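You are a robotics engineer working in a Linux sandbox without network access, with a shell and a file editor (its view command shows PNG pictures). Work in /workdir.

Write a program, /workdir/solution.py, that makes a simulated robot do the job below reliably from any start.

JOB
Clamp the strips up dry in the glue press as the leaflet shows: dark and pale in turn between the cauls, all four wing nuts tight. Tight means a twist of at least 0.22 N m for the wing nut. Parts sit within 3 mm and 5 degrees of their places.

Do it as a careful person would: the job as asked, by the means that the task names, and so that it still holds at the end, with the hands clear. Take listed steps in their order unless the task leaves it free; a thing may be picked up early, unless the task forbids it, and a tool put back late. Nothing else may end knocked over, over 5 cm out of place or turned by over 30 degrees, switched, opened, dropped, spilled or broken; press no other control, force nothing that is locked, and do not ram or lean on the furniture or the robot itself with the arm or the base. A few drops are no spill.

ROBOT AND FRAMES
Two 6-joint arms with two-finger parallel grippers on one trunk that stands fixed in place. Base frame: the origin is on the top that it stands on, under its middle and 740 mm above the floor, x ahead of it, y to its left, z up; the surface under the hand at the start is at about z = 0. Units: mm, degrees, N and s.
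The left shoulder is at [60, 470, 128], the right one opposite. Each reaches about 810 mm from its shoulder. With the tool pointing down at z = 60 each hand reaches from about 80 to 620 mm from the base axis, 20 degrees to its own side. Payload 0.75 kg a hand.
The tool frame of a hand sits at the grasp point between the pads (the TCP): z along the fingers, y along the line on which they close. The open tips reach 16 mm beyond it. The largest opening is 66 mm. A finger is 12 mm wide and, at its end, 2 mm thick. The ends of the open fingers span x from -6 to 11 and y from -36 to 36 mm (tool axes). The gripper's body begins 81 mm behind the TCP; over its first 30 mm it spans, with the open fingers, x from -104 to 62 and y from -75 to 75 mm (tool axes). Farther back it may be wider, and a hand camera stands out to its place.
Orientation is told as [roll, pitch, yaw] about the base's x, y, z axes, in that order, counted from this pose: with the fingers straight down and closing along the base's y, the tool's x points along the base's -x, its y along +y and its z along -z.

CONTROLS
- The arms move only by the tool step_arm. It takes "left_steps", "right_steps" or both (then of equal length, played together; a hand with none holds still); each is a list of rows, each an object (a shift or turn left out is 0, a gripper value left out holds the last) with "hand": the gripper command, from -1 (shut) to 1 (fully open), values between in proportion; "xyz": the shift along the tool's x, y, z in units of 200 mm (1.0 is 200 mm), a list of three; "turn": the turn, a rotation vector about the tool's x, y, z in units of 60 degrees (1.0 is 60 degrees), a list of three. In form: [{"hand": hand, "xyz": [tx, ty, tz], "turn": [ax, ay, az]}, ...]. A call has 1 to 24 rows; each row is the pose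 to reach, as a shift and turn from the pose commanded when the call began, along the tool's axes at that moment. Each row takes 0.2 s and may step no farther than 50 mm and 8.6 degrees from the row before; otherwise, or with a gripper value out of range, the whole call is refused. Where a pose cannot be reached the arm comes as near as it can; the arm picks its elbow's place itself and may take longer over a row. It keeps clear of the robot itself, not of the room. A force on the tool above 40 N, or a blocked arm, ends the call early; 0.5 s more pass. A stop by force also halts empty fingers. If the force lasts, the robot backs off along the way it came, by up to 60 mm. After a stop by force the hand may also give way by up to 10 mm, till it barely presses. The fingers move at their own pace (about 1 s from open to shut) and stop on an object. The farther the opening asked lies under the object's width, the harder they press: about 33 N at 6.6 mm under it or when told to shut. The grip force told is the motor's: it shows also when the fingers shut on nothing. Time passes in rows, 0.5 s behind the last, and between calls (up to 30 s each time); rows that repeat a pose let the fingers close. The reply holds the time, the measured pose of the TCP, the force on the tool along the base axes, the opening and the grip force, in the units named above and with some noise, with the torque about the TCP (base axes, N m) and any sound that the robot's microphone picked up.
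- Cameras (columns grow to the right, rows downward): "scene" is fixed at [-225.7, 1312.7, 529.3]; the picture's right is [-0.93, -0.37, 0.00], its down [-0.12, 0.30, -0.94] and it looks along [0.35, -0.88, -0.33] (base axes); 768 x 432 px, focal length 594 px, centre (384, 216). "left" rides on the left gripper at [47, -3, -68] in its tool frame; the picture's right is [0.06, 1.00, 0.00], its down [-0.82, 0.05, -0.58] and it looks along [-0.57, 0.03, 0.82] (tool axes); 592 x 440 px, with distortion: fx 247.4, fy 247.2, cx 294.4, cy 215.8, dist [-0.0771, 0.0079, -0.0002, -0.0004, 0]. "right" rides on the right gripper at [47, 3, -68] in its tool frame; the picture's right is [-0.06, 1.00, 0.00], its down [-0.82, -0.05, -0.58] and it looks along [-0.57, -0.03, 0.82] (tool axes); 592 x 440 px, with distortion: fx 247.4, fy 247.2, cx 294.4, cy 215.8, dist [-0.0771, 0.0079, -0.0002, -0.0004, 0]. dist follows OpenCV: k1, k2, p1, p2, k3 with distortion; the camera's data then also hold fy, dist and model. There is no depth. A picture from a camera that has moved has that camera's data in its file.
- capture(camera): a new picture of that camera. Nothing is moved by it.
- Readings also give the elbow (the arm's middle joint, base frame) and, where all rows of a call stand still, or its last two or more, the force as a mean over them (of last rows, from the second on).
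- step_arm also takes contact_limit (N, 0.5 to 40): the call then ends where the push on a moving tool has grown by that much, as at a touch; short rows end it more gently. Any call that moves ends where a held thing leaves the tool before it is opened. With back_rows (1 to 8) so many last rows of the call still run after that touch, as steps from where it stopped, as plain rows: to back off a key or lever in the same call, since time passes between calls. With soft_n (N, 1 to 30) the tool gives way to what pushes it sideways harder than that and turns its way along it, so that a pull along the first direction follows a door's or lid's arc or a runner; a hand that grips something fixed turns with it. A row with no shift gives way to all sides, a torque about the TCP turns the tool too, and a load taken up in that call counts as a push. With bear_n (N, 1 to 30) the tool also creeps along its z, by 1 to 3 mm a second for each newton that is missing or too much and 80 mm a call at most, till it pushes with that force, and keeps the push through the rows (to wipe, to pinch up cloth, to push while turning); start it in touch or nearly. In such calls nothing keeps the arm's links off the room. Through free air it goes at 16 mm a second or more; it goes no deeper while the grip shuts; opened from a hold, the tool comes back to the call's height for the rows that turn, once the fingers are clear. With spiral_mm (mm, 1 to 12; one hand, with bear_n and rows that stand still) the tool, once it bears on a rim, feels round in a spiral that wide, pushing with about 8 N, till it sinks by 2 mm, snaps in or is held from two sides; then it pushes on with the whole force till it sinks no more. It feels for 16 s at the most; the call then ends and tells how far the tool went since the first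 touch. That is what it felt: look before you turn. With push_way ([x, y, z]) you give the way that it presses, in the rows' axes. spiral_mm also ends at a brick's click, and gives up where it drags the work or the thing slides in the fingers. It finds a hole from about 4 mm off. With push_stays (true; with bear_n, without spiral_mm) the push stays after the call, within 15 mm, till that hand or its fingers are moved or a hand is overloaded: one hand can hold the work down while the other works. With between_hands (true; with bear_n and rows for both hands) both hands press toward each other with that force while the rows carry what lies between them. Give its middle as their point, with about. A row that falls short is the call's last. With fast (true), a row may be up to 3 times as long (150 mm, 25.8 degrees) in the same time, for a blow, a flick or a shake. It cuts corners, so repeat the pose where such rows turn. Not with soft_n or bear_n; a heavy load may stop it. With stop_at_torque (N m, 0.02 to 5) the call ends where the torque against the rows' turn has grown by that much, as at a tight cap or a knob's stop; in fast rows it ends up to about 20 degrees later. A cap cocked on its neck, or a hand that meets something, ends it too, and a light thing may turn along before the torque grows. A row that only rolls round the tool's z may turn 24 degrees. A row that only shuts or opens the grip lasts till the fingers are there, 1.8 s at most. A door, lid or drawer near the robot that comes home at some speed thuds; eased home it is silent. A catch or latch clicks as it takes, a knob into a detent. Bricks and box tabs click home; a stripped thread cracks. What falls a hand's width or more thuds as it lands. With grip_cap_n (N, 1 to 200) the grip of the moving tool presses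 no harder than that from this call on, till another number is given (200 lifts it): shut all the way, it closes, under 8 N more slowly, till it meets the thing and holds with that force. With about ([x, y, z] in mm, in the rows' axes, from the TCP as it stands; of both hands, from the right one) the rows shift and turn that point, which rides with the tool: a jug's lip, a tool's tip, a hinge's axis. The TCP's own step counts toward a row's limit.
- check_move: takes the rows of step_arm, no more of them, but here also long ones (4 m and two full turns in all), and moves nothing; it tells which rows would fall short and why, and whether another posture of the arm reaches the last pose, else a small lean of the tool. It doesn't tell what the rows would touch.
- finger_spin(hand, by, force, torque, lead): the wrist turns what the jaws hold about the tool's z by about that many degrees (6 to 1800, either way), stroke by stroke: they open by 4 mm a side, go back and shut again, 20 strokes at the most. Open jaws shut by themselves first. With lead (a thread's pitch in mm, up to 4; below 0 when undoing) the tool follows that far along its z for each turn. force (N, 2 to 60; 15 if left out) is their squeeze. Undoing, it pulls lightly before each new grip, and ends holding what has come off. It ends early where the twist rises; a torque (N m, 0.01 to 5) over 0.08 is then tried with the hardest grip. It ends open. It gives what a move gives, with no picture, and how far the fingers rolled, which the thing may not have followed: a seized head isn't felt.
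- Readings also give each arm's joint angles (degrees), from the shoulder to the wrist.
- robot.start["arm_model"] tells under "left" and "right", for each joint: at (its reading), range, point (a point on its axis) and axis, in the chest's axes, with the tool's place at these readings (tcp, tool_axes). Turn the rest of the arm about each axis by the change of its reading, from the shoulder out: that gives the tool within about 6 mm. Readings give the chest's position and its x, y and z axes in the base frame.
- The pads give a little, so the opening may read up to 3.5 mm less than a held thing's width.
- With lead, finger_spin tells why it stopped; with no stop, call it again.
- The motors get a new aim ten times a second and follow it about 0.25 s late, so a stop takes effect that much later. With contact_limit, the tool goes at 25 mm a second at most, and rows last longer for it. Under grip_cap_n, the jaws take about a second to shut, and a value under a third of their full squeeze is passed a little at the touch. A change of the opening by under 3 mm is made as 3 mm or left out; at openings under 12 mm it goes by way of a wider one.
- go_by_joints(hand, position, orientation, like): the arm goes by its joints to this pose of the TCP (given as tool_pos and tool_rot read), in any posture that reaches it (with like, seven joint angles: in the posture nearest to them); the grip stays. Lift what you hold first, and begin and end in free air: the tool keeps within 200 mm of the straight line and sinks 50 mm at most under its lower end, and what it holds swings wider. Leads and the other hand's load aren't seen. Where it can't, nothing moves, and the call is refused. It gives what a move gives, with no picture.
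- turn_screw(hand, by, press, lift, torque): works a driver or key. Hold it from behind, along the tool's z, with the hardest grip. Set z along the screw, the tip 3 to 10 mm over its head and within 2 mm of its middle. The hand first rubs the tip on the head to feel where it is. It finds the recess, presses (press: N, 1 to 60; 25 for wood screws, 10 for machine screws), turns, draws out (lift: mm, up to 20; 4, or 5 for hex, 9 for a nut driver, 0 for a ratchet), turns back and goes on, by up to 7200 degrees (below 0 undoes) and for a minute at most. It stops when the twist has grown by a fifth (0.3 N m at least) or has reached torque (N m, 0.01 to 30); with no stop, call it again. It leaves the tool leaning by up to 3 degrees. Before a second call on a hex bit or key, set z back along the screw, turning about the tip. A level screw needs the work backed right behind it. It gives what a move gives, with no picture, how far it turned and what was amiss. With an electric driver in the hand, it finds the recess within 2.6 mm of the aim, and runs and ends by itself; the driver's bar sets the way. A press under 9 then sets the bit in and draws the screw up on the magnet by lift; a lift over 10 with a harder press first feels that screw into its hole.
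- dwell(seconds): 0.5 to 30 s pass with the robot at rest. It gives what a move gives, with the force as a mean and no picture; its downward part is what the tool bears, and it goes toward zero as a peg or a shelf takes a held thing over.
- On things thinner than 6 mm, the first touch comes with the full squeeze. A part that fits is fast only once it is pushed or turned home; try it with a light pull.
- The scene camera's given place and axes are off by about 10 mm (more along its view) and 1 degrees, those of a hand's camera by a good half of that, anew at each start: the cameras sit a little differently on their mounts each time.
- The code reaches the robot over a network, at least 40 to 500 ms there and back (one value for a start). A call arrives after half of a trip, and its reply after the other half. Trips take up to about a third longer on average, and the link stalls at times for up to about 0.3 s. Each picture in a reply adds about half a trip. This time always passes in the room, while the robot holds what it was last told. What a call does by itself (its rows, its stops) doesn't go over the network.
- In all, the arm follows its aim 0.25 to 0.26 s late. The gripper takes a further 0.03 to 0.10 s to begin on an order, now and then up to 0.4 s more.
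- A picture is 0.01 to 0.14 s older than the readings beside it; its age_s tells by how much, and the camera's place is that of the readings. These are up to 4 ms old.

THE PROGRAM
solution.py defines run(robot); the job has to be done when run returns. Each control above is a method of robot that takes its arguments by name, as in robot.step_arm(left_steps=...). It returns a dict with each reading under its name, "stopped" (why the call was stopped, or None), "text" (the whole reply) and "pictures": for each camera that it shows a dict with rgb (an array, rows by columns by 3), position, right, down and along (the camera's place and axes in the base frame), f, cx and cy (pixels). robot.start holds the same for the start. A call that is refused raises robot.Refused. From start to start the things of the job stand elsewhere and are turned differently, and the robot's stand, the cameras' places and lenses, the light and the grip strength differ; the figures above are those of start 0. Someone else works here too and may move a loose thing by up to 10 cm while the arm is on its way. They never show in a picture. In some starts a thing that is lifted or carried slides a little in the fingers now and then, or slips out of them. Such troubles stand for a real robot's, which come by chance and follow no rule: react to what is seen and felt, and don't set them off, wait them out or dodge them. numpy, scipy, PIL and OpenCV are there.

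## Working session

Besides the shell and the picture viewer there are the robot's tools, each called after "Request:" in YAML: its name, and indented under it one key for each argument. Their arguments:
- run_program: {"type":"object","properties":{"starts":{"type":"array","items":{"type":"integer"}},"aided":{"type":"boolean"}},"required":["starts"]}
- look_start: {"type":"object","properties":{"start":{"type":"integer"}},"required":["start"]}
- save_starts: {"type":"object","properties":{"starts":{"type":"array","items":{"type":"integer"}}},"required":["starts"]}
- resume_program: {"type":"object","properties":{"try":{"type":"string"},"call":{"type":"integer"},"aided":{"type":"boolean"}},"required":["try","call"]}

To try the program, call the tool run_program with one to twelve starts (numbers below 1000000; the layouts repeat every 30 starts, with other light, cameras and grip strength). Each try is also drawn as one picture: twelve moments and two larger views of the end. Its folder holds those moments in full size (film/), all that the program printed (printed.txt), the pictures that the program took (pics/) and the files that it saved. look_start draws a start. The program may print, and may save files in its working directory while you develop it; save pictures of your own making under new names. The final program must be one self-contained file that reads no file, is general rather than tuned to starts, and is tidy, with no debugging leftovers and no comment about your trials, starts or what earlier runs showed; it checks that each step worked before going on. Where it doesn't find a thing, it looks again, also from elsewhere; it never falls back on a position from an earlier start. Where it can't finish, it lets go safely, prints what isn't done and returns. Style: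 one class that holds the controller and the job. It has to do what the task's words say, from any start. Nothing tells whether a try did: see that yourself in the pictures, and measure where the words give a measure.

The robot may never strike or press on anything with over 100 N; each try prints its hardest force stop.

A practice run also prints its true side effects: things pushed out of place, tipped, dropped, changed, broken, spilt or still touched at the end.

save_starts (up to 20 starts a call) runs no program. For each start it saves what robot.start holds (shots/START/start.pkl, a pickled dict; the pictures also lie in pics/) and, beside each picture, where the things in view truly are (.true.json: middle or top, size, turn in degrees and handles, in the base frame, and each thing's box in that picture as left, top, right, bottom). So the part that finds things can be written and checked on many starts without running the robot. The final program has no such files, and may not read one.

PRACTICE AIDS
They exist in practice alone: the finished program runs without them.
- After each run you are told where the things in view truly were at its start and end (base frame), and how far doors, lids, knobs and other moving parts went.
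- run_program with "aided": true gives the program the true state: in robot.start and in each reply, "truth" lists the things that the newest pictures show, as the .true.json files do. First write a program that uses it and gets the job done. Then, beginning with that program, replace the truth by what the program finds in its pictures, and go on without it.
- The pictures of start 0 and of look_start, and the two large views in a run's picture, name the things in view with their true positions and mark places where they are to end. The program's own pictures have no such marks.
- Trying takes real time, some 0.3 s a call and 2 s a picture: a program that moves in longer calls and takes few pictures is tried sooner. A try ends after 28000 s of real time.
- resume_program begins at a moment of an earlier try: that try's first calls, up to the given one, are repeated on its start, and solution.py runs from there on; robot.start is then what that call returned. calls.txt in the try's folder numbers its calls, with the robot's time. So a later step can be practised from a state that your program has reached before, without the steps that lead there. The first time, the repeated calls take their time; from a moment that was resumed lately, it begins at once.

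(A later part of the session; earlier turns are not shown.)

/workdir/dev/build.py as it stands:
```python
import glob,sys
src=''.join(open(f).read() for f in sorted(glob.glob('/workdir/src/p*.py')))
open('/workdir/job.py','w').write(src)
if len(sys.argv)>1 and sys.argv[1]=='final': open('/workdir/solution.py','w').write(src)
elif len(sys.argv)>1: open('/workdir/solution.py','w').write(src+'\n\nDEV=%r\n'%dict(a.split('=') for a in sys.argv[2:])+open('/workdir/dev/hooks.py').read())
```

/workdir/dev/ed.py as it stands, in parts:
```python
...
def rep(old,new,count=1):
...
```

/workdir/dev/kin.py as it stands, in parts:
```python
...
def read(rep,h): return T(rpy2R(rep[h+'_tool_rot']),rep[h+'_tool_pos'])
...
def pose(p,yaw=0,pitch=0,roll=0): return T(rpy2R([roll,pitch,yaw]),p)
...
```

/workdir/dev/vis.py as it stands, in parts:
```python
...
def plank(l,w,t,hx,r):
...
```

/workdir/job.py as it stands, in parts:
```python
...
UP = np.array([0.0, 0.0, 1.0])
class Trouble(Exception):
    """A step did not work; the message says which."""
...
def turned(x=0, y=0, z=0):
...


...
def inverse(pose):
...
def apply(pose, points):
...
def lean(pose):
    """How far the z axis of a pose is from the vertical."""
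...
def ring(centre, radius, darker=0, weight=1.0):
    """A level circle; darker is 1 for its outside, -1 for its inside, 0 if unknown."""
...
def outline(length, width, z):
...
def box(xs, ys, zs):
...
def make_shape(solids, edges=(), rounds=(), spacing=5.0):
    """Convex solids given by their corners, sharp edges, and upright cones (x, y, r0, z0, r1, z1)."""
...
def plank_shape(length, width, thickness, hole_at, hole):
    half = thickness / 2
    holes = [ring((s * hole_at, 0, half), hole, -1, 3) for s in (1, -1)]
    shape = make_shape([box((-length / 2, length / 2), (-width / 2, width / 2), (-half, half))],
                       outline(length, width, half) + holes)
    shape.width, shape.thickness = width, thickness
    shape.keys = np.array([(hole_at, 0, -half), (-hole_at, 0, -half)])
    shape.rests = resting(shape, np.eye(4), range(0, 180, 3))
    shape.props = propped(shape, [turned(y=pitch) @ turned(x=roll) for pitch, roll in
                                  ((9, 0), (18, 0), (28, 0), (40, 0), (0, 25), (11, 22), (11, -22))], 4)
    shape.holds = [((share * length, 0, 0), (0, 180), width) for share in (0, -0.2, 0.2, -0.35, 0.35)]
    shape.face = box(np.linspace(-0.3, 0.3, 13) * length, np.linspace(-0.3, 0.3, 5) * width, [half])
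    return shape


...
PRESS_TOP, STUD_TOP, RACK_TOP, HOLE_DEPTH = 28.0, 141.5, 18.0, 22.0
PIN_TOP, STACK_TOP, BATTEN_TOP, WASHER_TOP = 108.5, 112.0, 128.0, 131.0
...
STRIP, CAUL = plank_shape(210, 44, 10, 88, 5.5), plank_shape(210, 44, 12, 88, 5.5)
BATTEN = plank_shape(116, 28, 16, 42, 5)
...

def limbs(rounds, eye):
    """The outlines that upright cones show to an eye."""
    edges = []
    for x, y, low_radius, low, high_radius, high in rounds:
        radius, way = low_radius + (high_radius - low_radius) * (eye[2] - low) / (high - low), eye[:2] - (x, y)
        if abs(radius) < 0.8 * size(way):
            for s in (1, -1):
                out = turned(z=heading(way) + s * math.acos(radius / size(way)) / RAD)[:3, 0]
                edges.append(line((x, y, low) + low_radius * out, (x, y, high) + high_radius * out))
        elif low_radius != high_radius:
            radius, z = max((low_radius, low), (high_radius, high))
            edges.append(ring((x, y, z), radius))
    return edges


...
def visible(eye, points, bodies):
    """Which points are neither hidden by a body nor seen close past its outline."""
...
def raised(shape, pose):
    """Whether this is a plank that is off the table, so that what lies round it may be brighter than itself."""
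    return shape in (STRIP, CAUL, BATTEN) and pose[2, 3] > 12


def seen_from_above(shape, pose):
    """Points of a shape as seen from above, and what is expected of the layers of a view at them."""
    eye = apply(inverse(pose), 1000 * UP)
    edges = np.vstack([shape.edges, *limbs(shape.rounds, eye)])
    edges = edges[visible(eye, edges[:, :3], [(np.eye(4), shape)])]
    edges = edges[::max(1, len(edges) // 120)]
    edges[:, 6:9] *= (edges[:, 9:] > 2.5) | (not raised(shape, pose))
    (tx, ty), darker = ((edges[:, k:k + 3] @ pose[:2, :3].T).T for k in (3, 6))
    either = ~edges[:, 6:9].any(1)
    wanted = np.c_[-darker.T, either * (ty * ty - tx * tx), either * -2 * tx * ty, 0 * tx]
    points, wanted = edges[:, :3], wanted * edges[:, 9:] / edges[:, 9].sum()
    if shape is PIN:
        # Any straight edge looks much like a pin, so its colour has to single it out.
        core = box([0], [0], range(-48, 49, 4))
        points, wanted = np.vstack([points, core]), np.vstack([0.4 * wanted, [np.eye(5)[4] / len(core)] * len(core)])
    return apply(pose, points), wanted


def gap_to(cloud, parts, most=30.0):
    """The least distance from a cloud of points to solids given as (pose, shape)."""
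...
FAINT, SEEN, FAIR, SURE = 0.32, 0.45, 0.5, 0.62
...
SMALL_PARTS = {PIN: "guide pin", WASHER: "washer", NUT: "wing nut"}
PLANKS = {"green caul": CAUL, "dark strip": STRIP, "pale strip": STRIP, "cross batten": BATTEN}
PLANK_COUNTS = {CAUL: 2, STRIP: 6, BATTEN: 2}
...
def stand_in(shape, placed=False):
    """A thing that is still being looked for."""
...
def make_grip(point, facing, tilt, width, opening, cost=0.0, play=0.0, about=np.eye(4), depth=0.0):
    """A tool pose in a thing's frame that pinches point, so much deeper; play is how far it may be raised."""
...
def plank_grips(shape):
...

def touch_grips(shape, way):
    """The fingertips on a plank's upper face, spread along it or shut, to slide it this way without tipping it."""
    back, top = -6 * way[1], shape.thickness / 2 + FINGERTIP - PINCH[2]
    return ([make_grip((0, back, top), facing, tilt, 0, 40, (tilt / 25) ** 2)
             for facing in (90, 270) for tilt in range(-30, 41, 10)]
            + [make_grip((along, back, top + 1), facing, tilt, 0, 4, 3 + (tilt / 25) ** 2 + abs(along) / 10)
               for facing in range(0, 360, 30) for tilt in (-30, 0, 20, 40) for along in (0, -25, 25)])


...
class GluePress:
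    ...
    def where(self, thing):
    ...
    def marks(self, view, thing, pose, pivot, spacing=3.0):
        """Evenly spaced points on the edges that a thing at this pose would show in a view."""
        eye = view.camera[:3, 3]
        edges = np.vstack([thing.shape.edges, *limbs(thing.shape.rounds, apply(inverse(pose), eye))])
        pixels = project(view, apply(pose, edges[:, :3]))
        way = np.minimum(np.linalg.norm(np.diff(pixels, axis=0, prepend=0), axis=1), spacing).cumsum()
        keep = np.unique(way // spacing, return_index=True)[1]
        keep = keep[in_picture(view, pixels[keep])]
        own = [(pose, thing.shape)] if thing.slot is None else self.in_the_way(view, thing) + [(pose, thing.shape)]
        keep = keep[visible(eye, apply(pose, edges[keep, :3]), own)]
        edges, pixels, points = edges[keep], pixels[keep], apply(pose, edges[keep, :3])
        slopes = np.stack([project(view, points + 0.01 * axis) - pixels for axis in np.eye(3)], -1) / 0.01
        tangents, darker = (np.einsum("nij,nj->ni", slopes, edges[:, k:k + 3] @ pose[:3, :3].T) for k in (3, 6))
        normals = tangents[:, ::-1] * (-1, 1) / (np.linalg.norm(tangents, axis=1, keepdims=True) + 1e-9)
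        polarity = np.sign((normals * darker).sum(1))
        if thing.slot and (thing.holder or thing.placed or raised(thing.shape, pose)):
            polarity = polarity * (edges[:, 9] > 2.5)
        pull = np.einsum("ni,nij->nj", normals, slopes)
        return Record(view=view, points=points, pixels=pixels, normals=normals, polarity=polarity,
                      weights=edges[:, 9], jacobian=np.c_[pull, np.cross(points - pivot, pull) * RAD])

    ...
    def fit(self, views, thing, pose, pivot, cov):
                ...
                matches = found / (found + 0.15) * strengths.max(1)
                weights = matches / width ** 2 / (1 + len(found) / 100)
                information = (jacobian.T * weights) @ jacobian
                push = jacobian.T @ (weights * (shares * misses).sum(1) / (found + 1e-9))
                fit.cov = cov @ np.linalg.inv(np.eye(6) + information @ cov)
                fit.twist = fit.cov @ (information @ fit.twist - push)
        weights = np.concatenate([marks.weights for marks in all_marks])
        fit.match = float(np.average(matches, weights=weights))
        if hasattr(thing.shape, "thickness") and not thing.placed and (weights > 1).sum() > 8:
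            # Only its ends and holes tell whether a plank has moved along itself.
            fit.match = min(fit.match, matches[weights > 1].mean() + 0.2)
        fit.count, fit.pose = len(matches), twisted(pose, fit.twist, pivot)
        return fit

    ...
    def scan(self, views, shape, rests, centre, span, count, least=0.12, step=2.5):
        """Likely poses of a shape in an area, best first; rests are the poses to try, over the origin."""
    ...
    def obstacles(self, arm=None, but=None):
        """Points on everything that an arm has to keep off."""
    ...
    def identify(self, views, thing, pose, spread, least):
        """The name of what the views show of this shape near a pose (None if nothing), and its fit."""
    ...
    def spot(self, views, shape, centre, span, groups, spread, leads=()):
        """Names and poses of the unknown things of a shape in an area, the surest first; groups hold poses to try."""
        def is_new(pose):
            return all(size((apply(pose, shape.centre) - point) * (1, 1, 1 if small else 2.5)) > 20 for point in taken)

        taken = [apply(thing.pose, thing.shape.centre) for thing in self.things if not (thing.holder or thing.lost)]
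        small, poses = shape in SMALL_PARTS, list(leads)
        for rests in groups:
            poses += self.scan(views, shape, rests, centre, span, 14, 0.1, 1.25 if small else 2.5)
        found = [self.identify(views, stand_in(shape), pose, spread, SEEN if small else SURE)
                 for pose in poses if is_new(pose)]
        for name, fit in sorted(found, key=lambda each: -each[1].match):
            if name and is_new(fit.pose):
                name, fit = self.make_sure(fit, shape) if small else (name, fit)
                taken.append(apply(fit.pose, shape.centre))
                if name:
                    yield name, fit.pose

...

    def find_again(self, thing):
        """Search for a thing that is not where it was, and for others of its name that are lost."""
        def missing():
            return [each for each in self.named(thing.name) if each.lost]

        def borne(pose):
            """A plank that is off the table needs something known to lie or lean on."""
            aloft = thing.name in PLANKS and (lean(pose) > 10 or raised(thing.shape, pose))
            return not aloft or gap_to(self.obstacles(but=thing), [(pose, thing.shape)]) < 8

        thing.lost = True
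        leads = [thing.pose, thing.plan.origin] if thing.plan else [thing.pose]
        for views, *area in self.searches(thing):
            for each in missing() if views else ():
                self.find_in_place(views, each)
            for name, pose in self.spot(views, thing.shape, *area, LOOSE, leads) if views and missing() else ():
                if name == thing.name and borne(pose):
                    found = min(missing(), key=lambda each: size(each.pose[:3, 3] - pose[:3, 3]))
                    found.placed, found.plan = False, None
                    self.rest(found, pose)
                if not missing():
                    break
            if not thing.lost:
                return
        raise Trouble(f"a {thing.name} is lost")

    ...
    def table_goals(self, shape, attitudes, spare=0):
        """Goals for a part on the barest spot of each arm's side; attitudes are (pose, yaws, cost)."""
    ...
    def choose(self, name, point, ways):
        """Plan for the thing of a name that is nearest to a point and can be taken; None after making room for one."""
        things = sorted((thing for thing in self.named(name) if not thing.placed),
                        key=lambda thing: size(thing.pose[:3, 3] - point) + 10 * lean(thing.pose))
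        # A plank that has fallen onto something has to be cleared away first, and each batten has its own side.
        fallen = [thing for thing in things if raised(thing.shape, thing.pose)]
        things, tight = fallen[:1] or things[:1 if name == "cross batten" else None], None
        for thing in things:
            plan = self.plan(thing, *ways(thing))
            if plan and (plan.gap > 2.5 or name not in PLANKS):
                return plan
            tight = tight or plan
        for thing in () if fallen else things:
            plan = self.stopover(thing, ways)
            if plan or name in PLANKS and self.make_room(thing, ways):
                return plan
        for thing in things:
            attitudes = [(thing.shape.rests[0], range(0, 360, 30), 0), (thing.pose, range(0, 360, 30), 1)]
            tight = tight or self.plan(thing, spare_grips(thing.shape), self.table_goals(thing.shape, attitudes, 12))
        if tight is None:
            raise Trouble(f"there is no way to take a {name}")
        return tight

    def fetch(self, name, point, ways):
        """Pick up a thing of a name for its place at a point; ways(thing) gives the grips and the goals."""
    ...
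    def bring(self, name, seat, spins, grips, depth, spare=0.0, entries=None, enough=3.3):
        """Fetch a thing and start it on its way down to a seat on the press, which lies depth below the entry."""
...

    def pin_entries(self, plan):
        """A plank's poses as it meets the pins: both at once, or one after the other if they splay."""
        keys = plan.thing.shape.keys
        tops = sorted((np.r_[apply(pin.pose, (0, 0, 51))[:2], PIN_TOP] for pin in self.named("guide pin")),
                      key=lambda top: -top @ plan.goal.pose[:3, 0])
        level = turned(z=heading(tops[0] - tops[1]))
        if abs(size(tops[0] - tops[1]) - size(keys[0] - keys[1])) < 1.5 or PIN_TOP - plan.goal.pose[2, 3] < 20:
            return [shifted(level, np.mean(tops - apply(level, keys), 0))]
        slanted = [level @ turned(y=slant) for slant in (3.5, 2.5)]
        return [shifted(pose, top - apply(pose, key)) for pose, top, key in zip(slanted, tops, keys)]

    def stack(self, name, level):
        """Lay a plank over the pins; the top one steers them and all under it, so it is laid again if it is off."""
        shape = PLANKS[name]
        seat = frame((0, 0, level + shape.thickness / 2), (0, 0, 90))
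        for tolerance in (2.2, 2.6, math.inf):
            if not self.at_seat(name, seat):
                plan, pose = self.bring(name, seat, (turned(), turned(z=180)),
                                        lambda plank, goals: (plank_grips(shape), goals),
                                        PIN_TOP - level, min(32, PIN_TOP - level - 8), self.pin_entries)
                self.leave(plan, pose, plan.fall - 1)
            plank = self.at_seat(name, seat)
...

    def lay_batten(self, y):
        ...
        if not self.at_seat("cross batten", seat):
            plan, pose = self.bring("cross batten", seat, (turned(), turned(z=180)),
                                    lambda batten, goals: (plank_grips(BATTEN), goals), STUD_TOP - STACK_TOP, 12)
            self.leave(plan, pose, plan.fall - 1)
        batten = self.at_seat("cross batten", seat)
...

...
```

View /workdir/runs/060_start53/film.png

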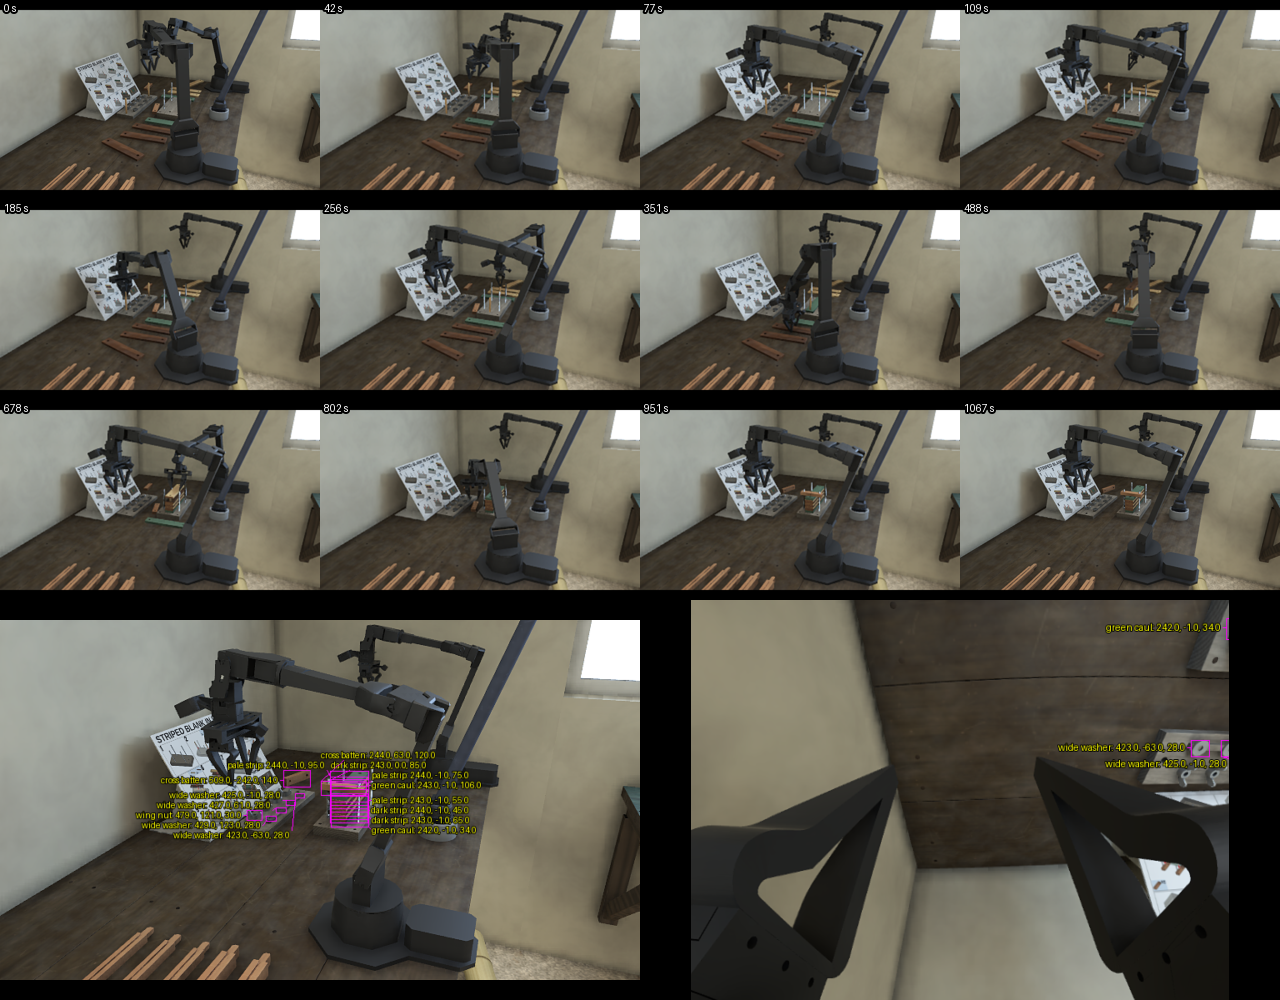

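```bash
cd /workdir; for f in runs/0[2-6]*/log.txt; do grep -q "DROP" $f && continue; awk -v f=$f '/== stage/{st=$3" "$5} /plan [a-z ]*: (left|right)/{pl=$0} /\] grip /{g=$1} /left the tool/ && st !~ /tighten/ {split(pl,a,"|"); print f, st, "grip", g, "slip", $1, $6, a[2]; want=1} want && /find_again/{print "      ", $0; want=0}' $f; done | cut -c1-220 | head -80
```

```text
runs/023_start1/log.txt 6 ['stack', grip [193] slip [194] 7  at [ 337. -314.   17.] lean 0 q6 31 str 331 -> at [290. -49.  67.] lean 0 q6 -28 str 501 (0.3s)
runs/023_start1/log.txt 6 ['stack', grip [193] slip Trying arm  at [ 337. -314.   17.] lean 0 q6 31 str 331 -> at [290. -49.  67.] lean 0 q6 -28 str 501 (0.3s)
runs/037_start6/log.txt  grip  slip [1145] 2 
runs/037_start6/log.txt  grip [1303] slip [1315] 2 
runs/039_start3/log.txt 22 ['set_nut', grip [795] slip [802] 7  at [526.  29.  46.] lean 40 q6 33 str 569 -> at [ 487. -145.   38.] lean 57 q6 -34 str 514 (1.0s)
runs/039_start4/log.txt 9 ['stack', grip [302] slip [305] 8  at [314. 432.  17.] lean 0 q6 14 str 270 -> at [242.  -5.  97.] lean 0 q6 -14 str 537 (0.2s)
          [308] find_again dark strip [387.03 262.82 109.77]
runs/040_start2/log.txt 15 ['set_washer', grip [450] slip [451] 7  at [467. -54.  40.] lean 10 q6 -15 str 564 -> at [246. -39. 142.] lean 10 q6 74 str 506 (1.6s)
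          [454] find_again washer [464.45 -54.98  61.96]
runs/040_start2/log.txt 22 ['set_nut', grip [812] slip [818] 5  at [ 527. -257.   47.] lean 10 q6 18 str 500 -> at [ 476. -298.   38.] lean 55 q6 -32 str 491 (2.0s)
runs/041_start10/log.txt 7 ['stack', grip [260] slip [263] 5  at [300. 368.  18.] lean 5 q6 25 str 259 -> at [294.  -1.  78.] lean 5 q6 -27 str 532 (0.2s)
          [266] find_again dark strip [303.67 359.83  74.74]
runs/041_start10/log.txt 9 ['stack', grip [347] slip [348] 7  at [319. 483.  18.] lean 5 q6 -26 str 257 -> at [294.  -1.  98.] lean 5 q6 -27 str 538 (0.2s)
          [351] find_again dark strip [317.79 483.16  40.27]
runs/041_start5/log.txt 4 ['stack', grip [141] slip [144] 10  at [324. 124.  19.] lean 15 q6 64 str 410 -> at [293. -49.  47.] lean 15 q6 -28 str 535 (0.9s)
          [147] find_again green caul [322.61  78.39 167.28]
runs/055_start68/log.txt 7 ['stack', grip [246] slip [249] 17  at [379. 499.  17.] lean 0 q6 -28 str 325 -> at [244. -10.  77.] lean 0 q6 -20 str 533 (0.4s)
          [252] find_again dark strip [382.91 104.74 157.42]
runs/055_start73/log.txt 9 ['stack', grip [274] slip [275] 7  at [428. 313.  19.] lean 20 q6 53 str 350 -> at [245. -99.  99.] lean 20 q6 -21 str 556 (0.3s)
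          [278] find_again dark strip [429.18 313.26  40.76]
runs/055_start73/log.txt 11 ['stack', grip [355] slip [358] 6  at [174.  90.  18.] lean 10 q6 84 str 569 -> at [245. -98. 118.] lean 10 q6 -31 str 427 (0.4s)
          [361] find_again green caul [175.84  89.88  99.43]
runs/056_start26/log.txt 7 ['stack', grip [229] slip [232] 20  at [200. 232.  19.] lean 20 q6 93 str 265 -> at [245. -99.  79.] lean 20 q6 -28 str 555 (1.1s)
          [235] find_again dark strip [235.07 -54.93 205.97]
runs/056_start28/log.txt 13 ['lay_batten', grip [571] slip [572] 8  at [414. 339.  20.] lean 0 q6 12 str 387 -> at [352. 426.  20.] lean 0 q6 -60 str 308 (0.6s)
          [575] find_again cross batten [410.03 340.44  41.79]
runs/056_start28/log.txt 13 ['lay_batten', grip [611] slip [612] 6  at [357. 431.  19.] lean 12 q6 22 str 349 -> at [412. 334.  20.] lean 12 q6 -39 str 410 (0.8s)
          [615] find_again cross batten [352.07 430.81  41.59]
runs/056_start28/log.txt 21 ['set_nut', grip [1081] slip [1082] 8  at [522. -82.  41.] lean 31 q6 -66 str 550 -> at [ 252. -114.  160.] lean 30 q6 7 str 367 (0.2s)
          [1085] find_again wing nut [520.22 -82.77  55.49]
runs/059_start56/log.txt 4 ['stack', grip [139] slip [140] 7  at [ 290. -281.   17.] lean 0 q6 47 str 312 -> at [246. -96.  45.] lean 0 q6 -24 str 434 (0.5s)
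          [143] find_again green caul [ 287.95 -281.79   41.17]
runs/060_start50/log.txt 13 ['lay_batten', grip [399] slip [402] 7  at [ 342. -218.   17.] lean 15 q6 98 str 365 -> at [ 289. -162.  129.] lean 15 q6 42 str 461 (4.9s)
          [405] find_again cross batten [ 335.88 -172.92  186.66]
runs/060_start53/log.txt 13 ['lay_batten', grip [434] slip [437] 7  at [ 531. -297.   17.] lean 0 q6 -75 str 515 -> at [243. -63. 129.] lean 0 q6 65 str 491 (18.7s)
          [440] find_again cross batten [ 466.11 -199.37  104.26]
```

```bash
cd /workdir; cat dev/ld.py; cat dev/ed.py; ls runs/060_start53 | head -50; ls runs/060_start53/ov | tail -30 | tr '\n' ' '
```

```text
import sys,os,glob
src=''.join(open(f).read() for f in sorted(glob.glob('/workdir/src/p*.py')))
DEV={}
exec(src); exec(open('/workdir/dev/hooks.py').read())
def load(run,call):
    st,v=Up(open(glob.glob(f'/workdir/runs/{run}*/views/{call:04d}.pkl')[0],'rb')).load()
    s=GluePress.__new__(GluePress);vars(s).update({'dark_from':44.0,**st});return s,v
def loadstate(run,stage):
    st=Up(open(glob.glob(f'/workdir/runs/{run}*/state_{stage:02d}_*.pkl')[0],'rb')).load()
    s=GluePress.__new__(GluePress);vars(s).update({'dark_from':44.0,**st});return s
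print=__import__('builtins').print
def draw(s,v,thing,pose,k=4,pad=25,box=None):
    m=s.marks(v,thing,pose,np.zeros(3));off,st=s.probe(m,3);sh=st*np.exp(-.5*(off/.7)**2);f=sh.sum(1);q=f/(f+.15)*st.max(1)
    x0,y0=np.maximum(m.pixels.min(0)-pad,0).astype(int);x1,y1=(m.pixels.max(0)+pad).astype(int)
    if box: x0,y0,x1,y1=box
    im=cv2.resize(np.ascontiguousarray(v.rgb[y0:y1,x0:x1,::-1]),None,fx=k,fy=k,interpolation=cv2.INTER_CUBIC)
    for u,a in zip((m.pixels-(x0,y0)+.5)*k-.5,q): cv2.circle(im,(int(u[0]*16),int(u[1]*16)),24,(0,int(255*min(1,2*a)),int(255*min(1,2-2*a))),-1,cv2.LINE_AA,4)
    return im
def show(ims,cols=99):
    h=max(i.shape[0] for i in ims);w=max(i.shape[1] for i in ims);cols=min(cols,len(ims))
    I=[np.pad(i,((0,h-i.shape[0]),(0,w-i.shape[1]),(0,0))) for i in ims]
    while len(I)%cols:I.append(0*I[0])
    cv2.imwrite('/workdir/v/m.png',np.vstack([np.hstack(I[i:i+cols]) for i in range(0,len(I),cols)]))
import glob
def rep(old,new,count=1):
    hits=[f for f in sorted(glob.glob('/workdir/src/p*.py')) if old in open(f).read()]
    assert len(hits)>=1,('not found',old[:80])
    n=sum(open(f).read().count(old) for f in hits)
    assert count==0 or n==count,('count',n,old[:80])
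    for f in hits:
        s=open(f).read().replace(old,new);open(f,'w').write(s)
def func(name,new):
    """replace a whole def (method or function) by new text"""
    import re
    for f in sorted(glob.glob('/workdir/src/p*.py')):
        s=open(f).read();m=re.search(r'^( *)(@staticmethod\n *)?def '+name+r'\(',s,re.M)
        if m:
            ind=len(m.group(1));L=s[m.start():].split('\n');k=2 if m.group(2) else 1
            while k<len(L) and (not L[k].strip() or len(L[k])-len(L[k].lstrip())>ind):k+=1
            tail='\n'.join(L[k:]);new=new.strip('\n')
            open(f,'w').write(s[:m.start()]+(new+('\n\n' if ind and (tail.startswith(' ') or not tail) else '\n\n\n') if new else '')+tail);return
    raise KeyError(name)
calls.txt
film
film.png
log.txt
moves.txt
ov
pics
printed.txt
solution.py
state_01_65.pkl
state_02_98.pkl
state_03_130.pkl
state_04_160.pkl
state_05_199.pkl
state_06_225.pkl
state_07_259.pkl
state_08_292.pkl
state_09_320.pkl
state_10_352.pkl
state_11_384.pkl
state_12_421.pkl
state_12_437.pkl
state_12_478.pkl
state_12_480.pkl
state_12_482.pkl
state_12_484.pkl
views
0384.jpg 0387.jpg 0391.jpg 0393.jpg 0395.jpg 0405.jpg 0408.jpg 0411.jpg 0416.jpg 0421.jpg 0425.jpg 0427.jpg 0436.jpg 0442.jpg 0444.jpg 0446.jpg 0449.jpg 0452.jpg 0454.jpg 0456.jpg 0458.jpg 0460.jpg 0462.jpg 0465.jpg 0468.jpg 0470.jpg 0472.jpg 0474.jpg 0476.jpg 0478.jpg 
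```

```bash
cd /workdir/dev; cat > e1.py <<'EOF'
exec(open('ed.py').read())
rep('''    holes = [ring((s * hole_at, 0, half), hole, -1, 3) for s in (1, -1)]
    shape = make_shape([box((-length / 2, length / 2), (-width / 2, width / 2), (-half, half))],
                       outline(length, width, half) + holes)
''','''    holes = [ring((s * hole_at, 0, z), hole, -1, 3) for z in (half, -half) for s in (1, -1)]
    shape = make_shape([box((-length / 2, length / 2), (-width / 2, width / 2), (-half, half))],
                       outline(length, width, half) + holes[:2])
    narrow_side = np.vstack(outline(length, thickness, width / 2))[:, (0, 2, 1, 3, 5, 4, 6, 8, 7, 9)]
    shape.side_edges = np.vstack([narrow_side, *holes])
''')
rep('''((9, 0), (18, 0), (28, 0), (40, 0), (0, 25), (11, 22), (11, -22))], 4)''',
    '''((9, 0), (18, 0), (28, 0), (40, 0), (0, 25), (11, 22), (11, -22), (0, 90))], 4)''')
rep('''def limbs(rounds, eye):
    """The outlines that upright cones show to an eye."""
    edges = []
    for x, y, low_radius, low, high_radius, high in rounds:
''','''def on_side(shape, pose):
    """Whether this is a plank with its narrow side up."""
    return shape in PLANK_COUNTS and pose[2, 1] > 0.65


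def edges_shown(shape, pose, eye):
    """The sharp edges of a shape, and the outlines that its cones show to an eye."""
    edges, eye = [shape.side_edges if on_side(shape, pose) else shape.edges], apply(inverse(pose), eye)
    for x, y, low_radius, low, high_radius, high in shape.rounds:
''')
rep('''            edges.append(ring((x, y, z), radius))
    return edges
''','''            edges.append(ring((x, y, z), radius))
    return np.vstack(edges)
''')
rep('''    eye = apply(inverse(pose), 1000 * UP)
    edges = np.vstack([shape.edges, *limbs(shape.rounds, eye)])
    edges = edges[visible(eye, edges[:, :3], [(np.eye(4), shape)])]
''','''    edges = edges_shown(shape, pose, 1000 * UP)
    edges = edges[visible(1000 * UP, apply(pose, edges[:, :3]), [(pose, shape)])]
''')
rep('''        edges = np.vstack([thing.shape.edges, *limbs(thing.shape.rounds, apply(inverse(pose), eye))])
''','''        edges = edges_shown(thing.shape, pose, eye)
''')
rep('''    return shape in (STRIP, CAUL, BATTEN) and pose[2, 3] > 12''','''    return shape in PLANK_COUNTS and pose[2, 3] > 12''')
rep('''        if hasattr(thing.shape, "thickness") and not''','''        if thing.shape in PLANK_COUNTS and not''')
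rep('''def touch_grips(''','''def side_grips(shape):
    """By the faces of a plank that stands on its narrow side."""
    return [make_grip((along, shape.width / 2 - 9, 0), facing, tilt, shape.thickness, shape.thickness + 14,
                      (tilt / 25) ** 2 + abs(along) / 15, 0, turned(x=-90))
            for facing in (0, 180) for tilt in range(-30, 41, 10) for along in (0, -18, 18, -40, 40)]


def touch_grips(''')
rep('''                plan, pose = self.bring(name, seat, (turned(), turned(z=180)),
                                        lambda plank, goals: (plank_grips(shape), goals),
                                        PIN_TOP - level, min(32, PIN_TOP - level - 8), self.pin_entries)
''','''                plan, pose = self.bring(name, seat, (turned(), turned(z=180)), self.plank_ways, PIN_TOP - level,
                                        min(32, PIN_TOP - level - 8), self.pin_entries)
''')
rep('''            plan, pose = self.bring("cross batten", seat, (turned(), turned(z=180)),
                                    lambda batten, goals: (plank_grips(BATTEN), goals), STUD_TOP - STACK_TOP, 12)
''','''            plan, pose = self.bring("cross batten", seat, (turned(), turned(z=180)), self.plank_ways,
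                                    STUD_TOP - STACK_TOP, 12)
''')
rep('''    def pin_entries(self, plan):''','''    def plank_ways(self, plank, goals):
        """A plank that lies goes to the press; one on its narrow side is set down aslant, so that it topples."""
        if on_side(plank.shape, plank.pose):
            return side_grips(plank.shape), self.table_goals(plank.shape, [(turned(x=48), range(0, 360, 15), 0)])
        return plank_grips(plank.shape), goals

    def pin_entries(self, plan):''')
rep('''        def borne(pose):
            """A plank that is off the table needs something known to lie or lean on."""
            aloft = thing.name in PLANKS and (lean(pose) > 10 or raised(thing.shape, pose))
            return not aloft or gap_to(self.obstacles(but=thing), [(pose, thing.shape)]) < 8

''','')
rep('''if name == thing.name and borne(pose):''','''if name == thing.name and (name not in PLANKS or self.can_lie(thing, pose)):''')
rep('''    def find_again(self, thing):''','''    def can_lie(self, plank, pose):
        """A plank is not inside anything, and unless it is right down on the table something has to bear it."""
        others = [(self.where(thing), thing.shape) for thing in self.things if not thing.lost]
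        height = plank.shape.width if on_side(plank.shape, pose) else plank.shape.thickness
        aloft = 10 < lean(pose) < 80 or pose[2, 3] > height / 2 + 6
        return (gap_to(pose[None, :3, 3], others) > -1
                and not (aloft and gap_to(self.obstacles(but=plank), [(pose, plank.shape)]) > 8))

    def find_again(self, thing):''')
rep('''        if tight is None:
            raise Trouble(f"there is no way to take a {name}")
''','''        if tight is None:
            for thing in things:
                thing.lost = True
            raise Trouble(f"there is no way to take a {name}")
''')
EOF
python3 e1.py; grep -n "limbs" ../src/* hooks.py; python3 build.py dev resume=/workdir/runs/060_start53/state_12_437.pkl recover=1 last=14; python3 lint.py; sed -n 435,442p ../runs/060_start53/calls.txt | cut -c1-200
```

```text
unused def run
2032 lines
435 896.7 s step_arm
436 897.0 s capture
437 900.9 s step_arm
438 902.6 s step_arm
439 903.7 s step_arm
440 906.0 s step_arm
441 910.2 s step_arm
442 910.5 s capture
```

Request:
resume_program:
  try: "060_start53"
  call: 437

```text
start 53: the program ran to its end; ended at 1086 s after 70 calls; force stops 0; side effects: none; picture: runs/061_start53/film.png
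truly, at the start (base frame, mm): green caul middle [234.0, 180.0, 6.0], turned 1.0 degrees; dark strip middle [267.0, 258.0, 5.0], turned 0.0 degrees; pale strip middle [265.0, -261.0, 5.0], turned -2.0 degrees; dark strip middle [282.0, 345.0, 5.0], turned 4.0 degrees; pale strip middle [270.0, -331.0, 5.0], turned -1.0 degrees; dark strip middle [326.0, 459.0, 5.0], turned -17.0 degrees; pale strip middle [254.0, -487.0, 5.0], turned 68.0 degrees; green caul middle [278.0, -171.0, 6.0], turned 2.0 degrees; cross batten middle [342.0, 36.0, 8.0], turned -77.0 degrees; cross batten middle [535.0, -300.0, 8.0], turned 95.0 degrees; guide pin middle [459.0, 169.0, 54.0], turned -92.0 degrees; guide pin middle [450.0, -111.0, 54.0], turned -92.0 degrees; wide washer middle [429.0, 123.0, 28.0], turned -92.0 degrees; wide washer middle [427.0, 61.0, 28.0], turned -92.0 degrees; wide washer middle [425.0, -1.0, 28.0], turned -92.0 degrees; wide washer middle [423.0, -63.0, 28.0], turned -92.0 degrees
truly, at the end (base frame, mm): green caul middle [243.0, -1.0, 106.0], turned -90.0 degrees; dark strip middle [244.0, -1.0, 45.0], turned -90.0 degrees; pale strip middle [243.0, -1.0, 55.0], turned 90.0 degrees; dark strip middle [243.0, -1.0, 65.0], turned -90.0 degrees; pale strip middle [244.0, -1.0, 75.0], turned 90.0 degrees; dark strip middle [243.0, 0.0, 85.0], turned -90.0 degrees; pale strip middle [244.0, -1.0, 95.0], turned -90.0 degrees; green caul middle [242.0, -1.0, 34.0], turned 90.0 degrees; cross batten middle [244.0, 63.0, 120.0], turned 0.0 degrees; cross batten middle [243.0, -64.0, 120.0], turned 0.0 degrees; wide washer middle [429.0, 123.0, 28.0], turned -92.0 degrees; wide washer middle [427.0, 61.0, 28.0], turned -92.0 degrees; wide washer middle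 [425.0, -1.0, 28.0], turned -92.0 degrees; wide washer middle [423.0, -63.0, 28.0], turned -92.0 degrees; wing nut middle [479.0, 121.0, 30.0], turned -2.0 degrees; wing nut middle [477.0, 59.0, 30.0], turned -2.0 degrees
found cross batten 446 moved [ 38.23 -43.04 -88.5 ] lean 87 placed False
found cross batten 473 moved [ 6.39  4.36 -7.91] lean 3 placed False
end: stage 15 call 507 pics 22 wall 135 cpu 78
```

```bash
cd /workdir; grep -v -e settle runs/061_start53/log.txt | cut -c1-200 | head -60; ls runs/061_start53/ov | tr '\n' ' '
```

```text
   [437] recover
   [440] find_again cross batten [ 466.01 -199.67  104.16]
   [446] identify cross batten 0.78 n297 [ 504.24 -242.7    15.66] lean 87 roll -1 [177. 135. 100.]
found cross batten 446 moved [ 38.23 -43.04 -88.5 ] lean 87 placed False
== stage 13 persist ['lay_batten', -64] call 446 wall 30 cpu 26
   [446] plan cross batten: right cost 0.5 gap 16.0 fall 0 open 30 | at [ 505. -238.   33.] lean 4 q6 -39 str 514 -> at [ 361. -395.   28.] lean 42 q6 72 str 438 (0.5s)
   [449] see cross batten: ok 0.86 n162 twist [ 0.05 -0.17 -0.84  0.57 -0.18  0.45]
   [451] see cross batten: ok 0.86 n181 twist [-0.06  0.11 -0.57  0.73 -0.21  0.03]
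   [456] grip 15.5 force 21.0
   [458] see cross batten held: ok 0.75*/0.78/0.76 n200 twist [-0.9   0.65 -0.28  0.92 -0.48  0.14]
   [461] see cross batten held: ok 0.85*/0.86/0.86 n197 twist [ 0.03  0.06  0.42  0.14 -0.36  0.07]
   [467] see cross batten: NO 0.42 n173 twist [ 3.11  0.5  -0.14  0.37 -0.33 -0.91]
   [467] find_again cross batten [ 350.   -400.     15.76]
   [473] identify cross batten 0.85 n331 [ 358.37 -393.66    8.29] lean 19 roll 0 [179. 136. 101.]
   [473] identify cross batten 0.87 n331 [ 356.53 -395.55    7.34] lean 2 roll -0 [179. 136. 101.]
   [473] identify cross batten 0.87 n331 [ 356.39 -395.64    7.84] lean 3 roll -0 [179. 136. 101.]
found cross batten 473 moved [ 6.39  4.36 -7.91] lean 3 placed False
   [473] plan cross batten: right cost 9.3 gap 4.5 fall 4 open 39 | at [ 360. -399.   18.] lean 6 q6 55 str 344 -> at [244. -64. 130.] lean 5 q6 62 str 498 (12.8s)
   [476] see cross batten: ok 0.86 n216 twist [ 0.14  0.15  0.18 -0.29 -0.46 -0.08]
   [478] see cross batten: ok 0.85 n255 twist [ 0.09 -0.11  0.34  0.01 -0.34  0.03]
   [482] grip 27.0 force 21.0
   [484] see cross batten held: ok 0.85*/0.85/0.85 n281 twist [-0.62 -0.07  0.76  0.89 -0.75  0.12]
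   [486] see cross batten held: ok 0.84*/0.84/0.84 n280 twist [-0.01  0.04 -0.03  0.16 -0.04 -0.03]
   [488] see cross batten held: ok 0.84*/0.84/0.84 n281 twist [-0.    0.02  0.01  0.07  0.01 -0.02]
   [492] see cross batten held: ok 0.85*/0.85/0.85 n281 twist [ 0.    0.02  0.    0.06 -0.01 -0.01]
   [492] poke True off [ 0.24  0.3  -6.31] lean 0.2
   [497] see cross batten: ok 0.81 n204 twist [ 0.11 -0.08 -0.49 -0.94 -0.03 -0.28]
   [497] seated cross batten [  0.12 -64.07 119.51] lean 0.9
== stage 14 persist ['find_nuts'] call 497 wall 117 cpu 68
   [497] find_again wing nut [476.4  120.87  18.22]
   [507] identify wing nut 0.69 n330 [476.51 120.72  18.64] lean 0 roll 0 [87. 86. 86.]
   [507] identify wing nut 0.64 n308 [474.16  58.76  18.66] lean 0 roll 0 [81.  80.5 76. ]
   [507] identify wing nut 0.69 n332 [476.49 120.74  18.65] lean 0 roll -0 [87. 86. 86.]
   [507] identify wing nut 0.67 n353 [469.64 -65.07  18.65] lean 0 roll 0 [77.5 79.  77.5]
   [507] identify wing nut 0.67 n303 [471.96  -3.07  18.57] lean 0 roll 0 [79. 81. 81.]
   [507] identify wing nut 0.69 n330 [476.51 120.73  18.65] lean 0 roll 0 [87. 86. 86.]
   [507] identify wing nut 0.67 n301 [471.95  -3.06  18.58] lean 0 roll 0 [80. 82. 81.]
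   [507] identify wing nut 0.68 n352 [469.68 -65.05  18.64] lean 0 roll 0 [77.  78.5 77. ]
   [507] identify wing nut 0.64 n308 [474.2   58.75  18.65] lean 0 roll 0 [81.  80.5 76. ]
end: stage 15 call 507 pics 22 wall 135 cpu 78
0442.jpg 0444.jpg 0446.jpg 0449.jpg 0451.jpg 0458.jpg 0461.jpg 0467.jpg 0469.jpg 0471.jpg 0473.jpg 0476.jpg 0478.jpg 0484.jpg 0486.jpg 0488.jpg 0492.jpg 0497.jpg 0500.jpg 0502.jpg 0505.jpg 0507.jpg 
```

```bash
cd /workdir/dev; cat > e1.py <<'EOF'
exec(open('ed.py').read())
rep('''        small, poses = shape in SMALL_PARTS, list(leads)
        for rests in groups:
            poses += self.scan(views, shape, rests, centre, span, 14, 0.1, 1.25 if small else 2.5)
        found = [self.identify(views, stand_in(shape), pose, spread, SEEN if small else SURE)
                 for pose in poses if is_new(pose)]
        for name, fit in sorted(found, key=lambda each: -each[1].match):
''','''        small, poses = shape in SMALL_PARTS, [(pose, 0) for pose in leads]
        for rank, rests in enumerate(groups):
            poses += [(pose, rank) for pose in self.scan(views, shape, rests, centre, span, 14, 0.1, 2.5 / (1 + small))]
        found = [(*self.identify(views, stand_in(shape), pose, spread, SEEN if small else SURE), rank)
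                 for pose, rank in poses if is_new(pose)]
        for name, fit, _ in sorted(found, key=lambda each: 0.03 * each[2] - each[1].match):
''')
rep('''the surest first; groups hold poses to try."""''','''the surest first; groups hold poses to try."""''')
EOF
python3 e1.py; python3 build.py dev drop=0.45 way=30-420 views=0; python3 lint.py
```

```text
unused def run
2032 lines
```

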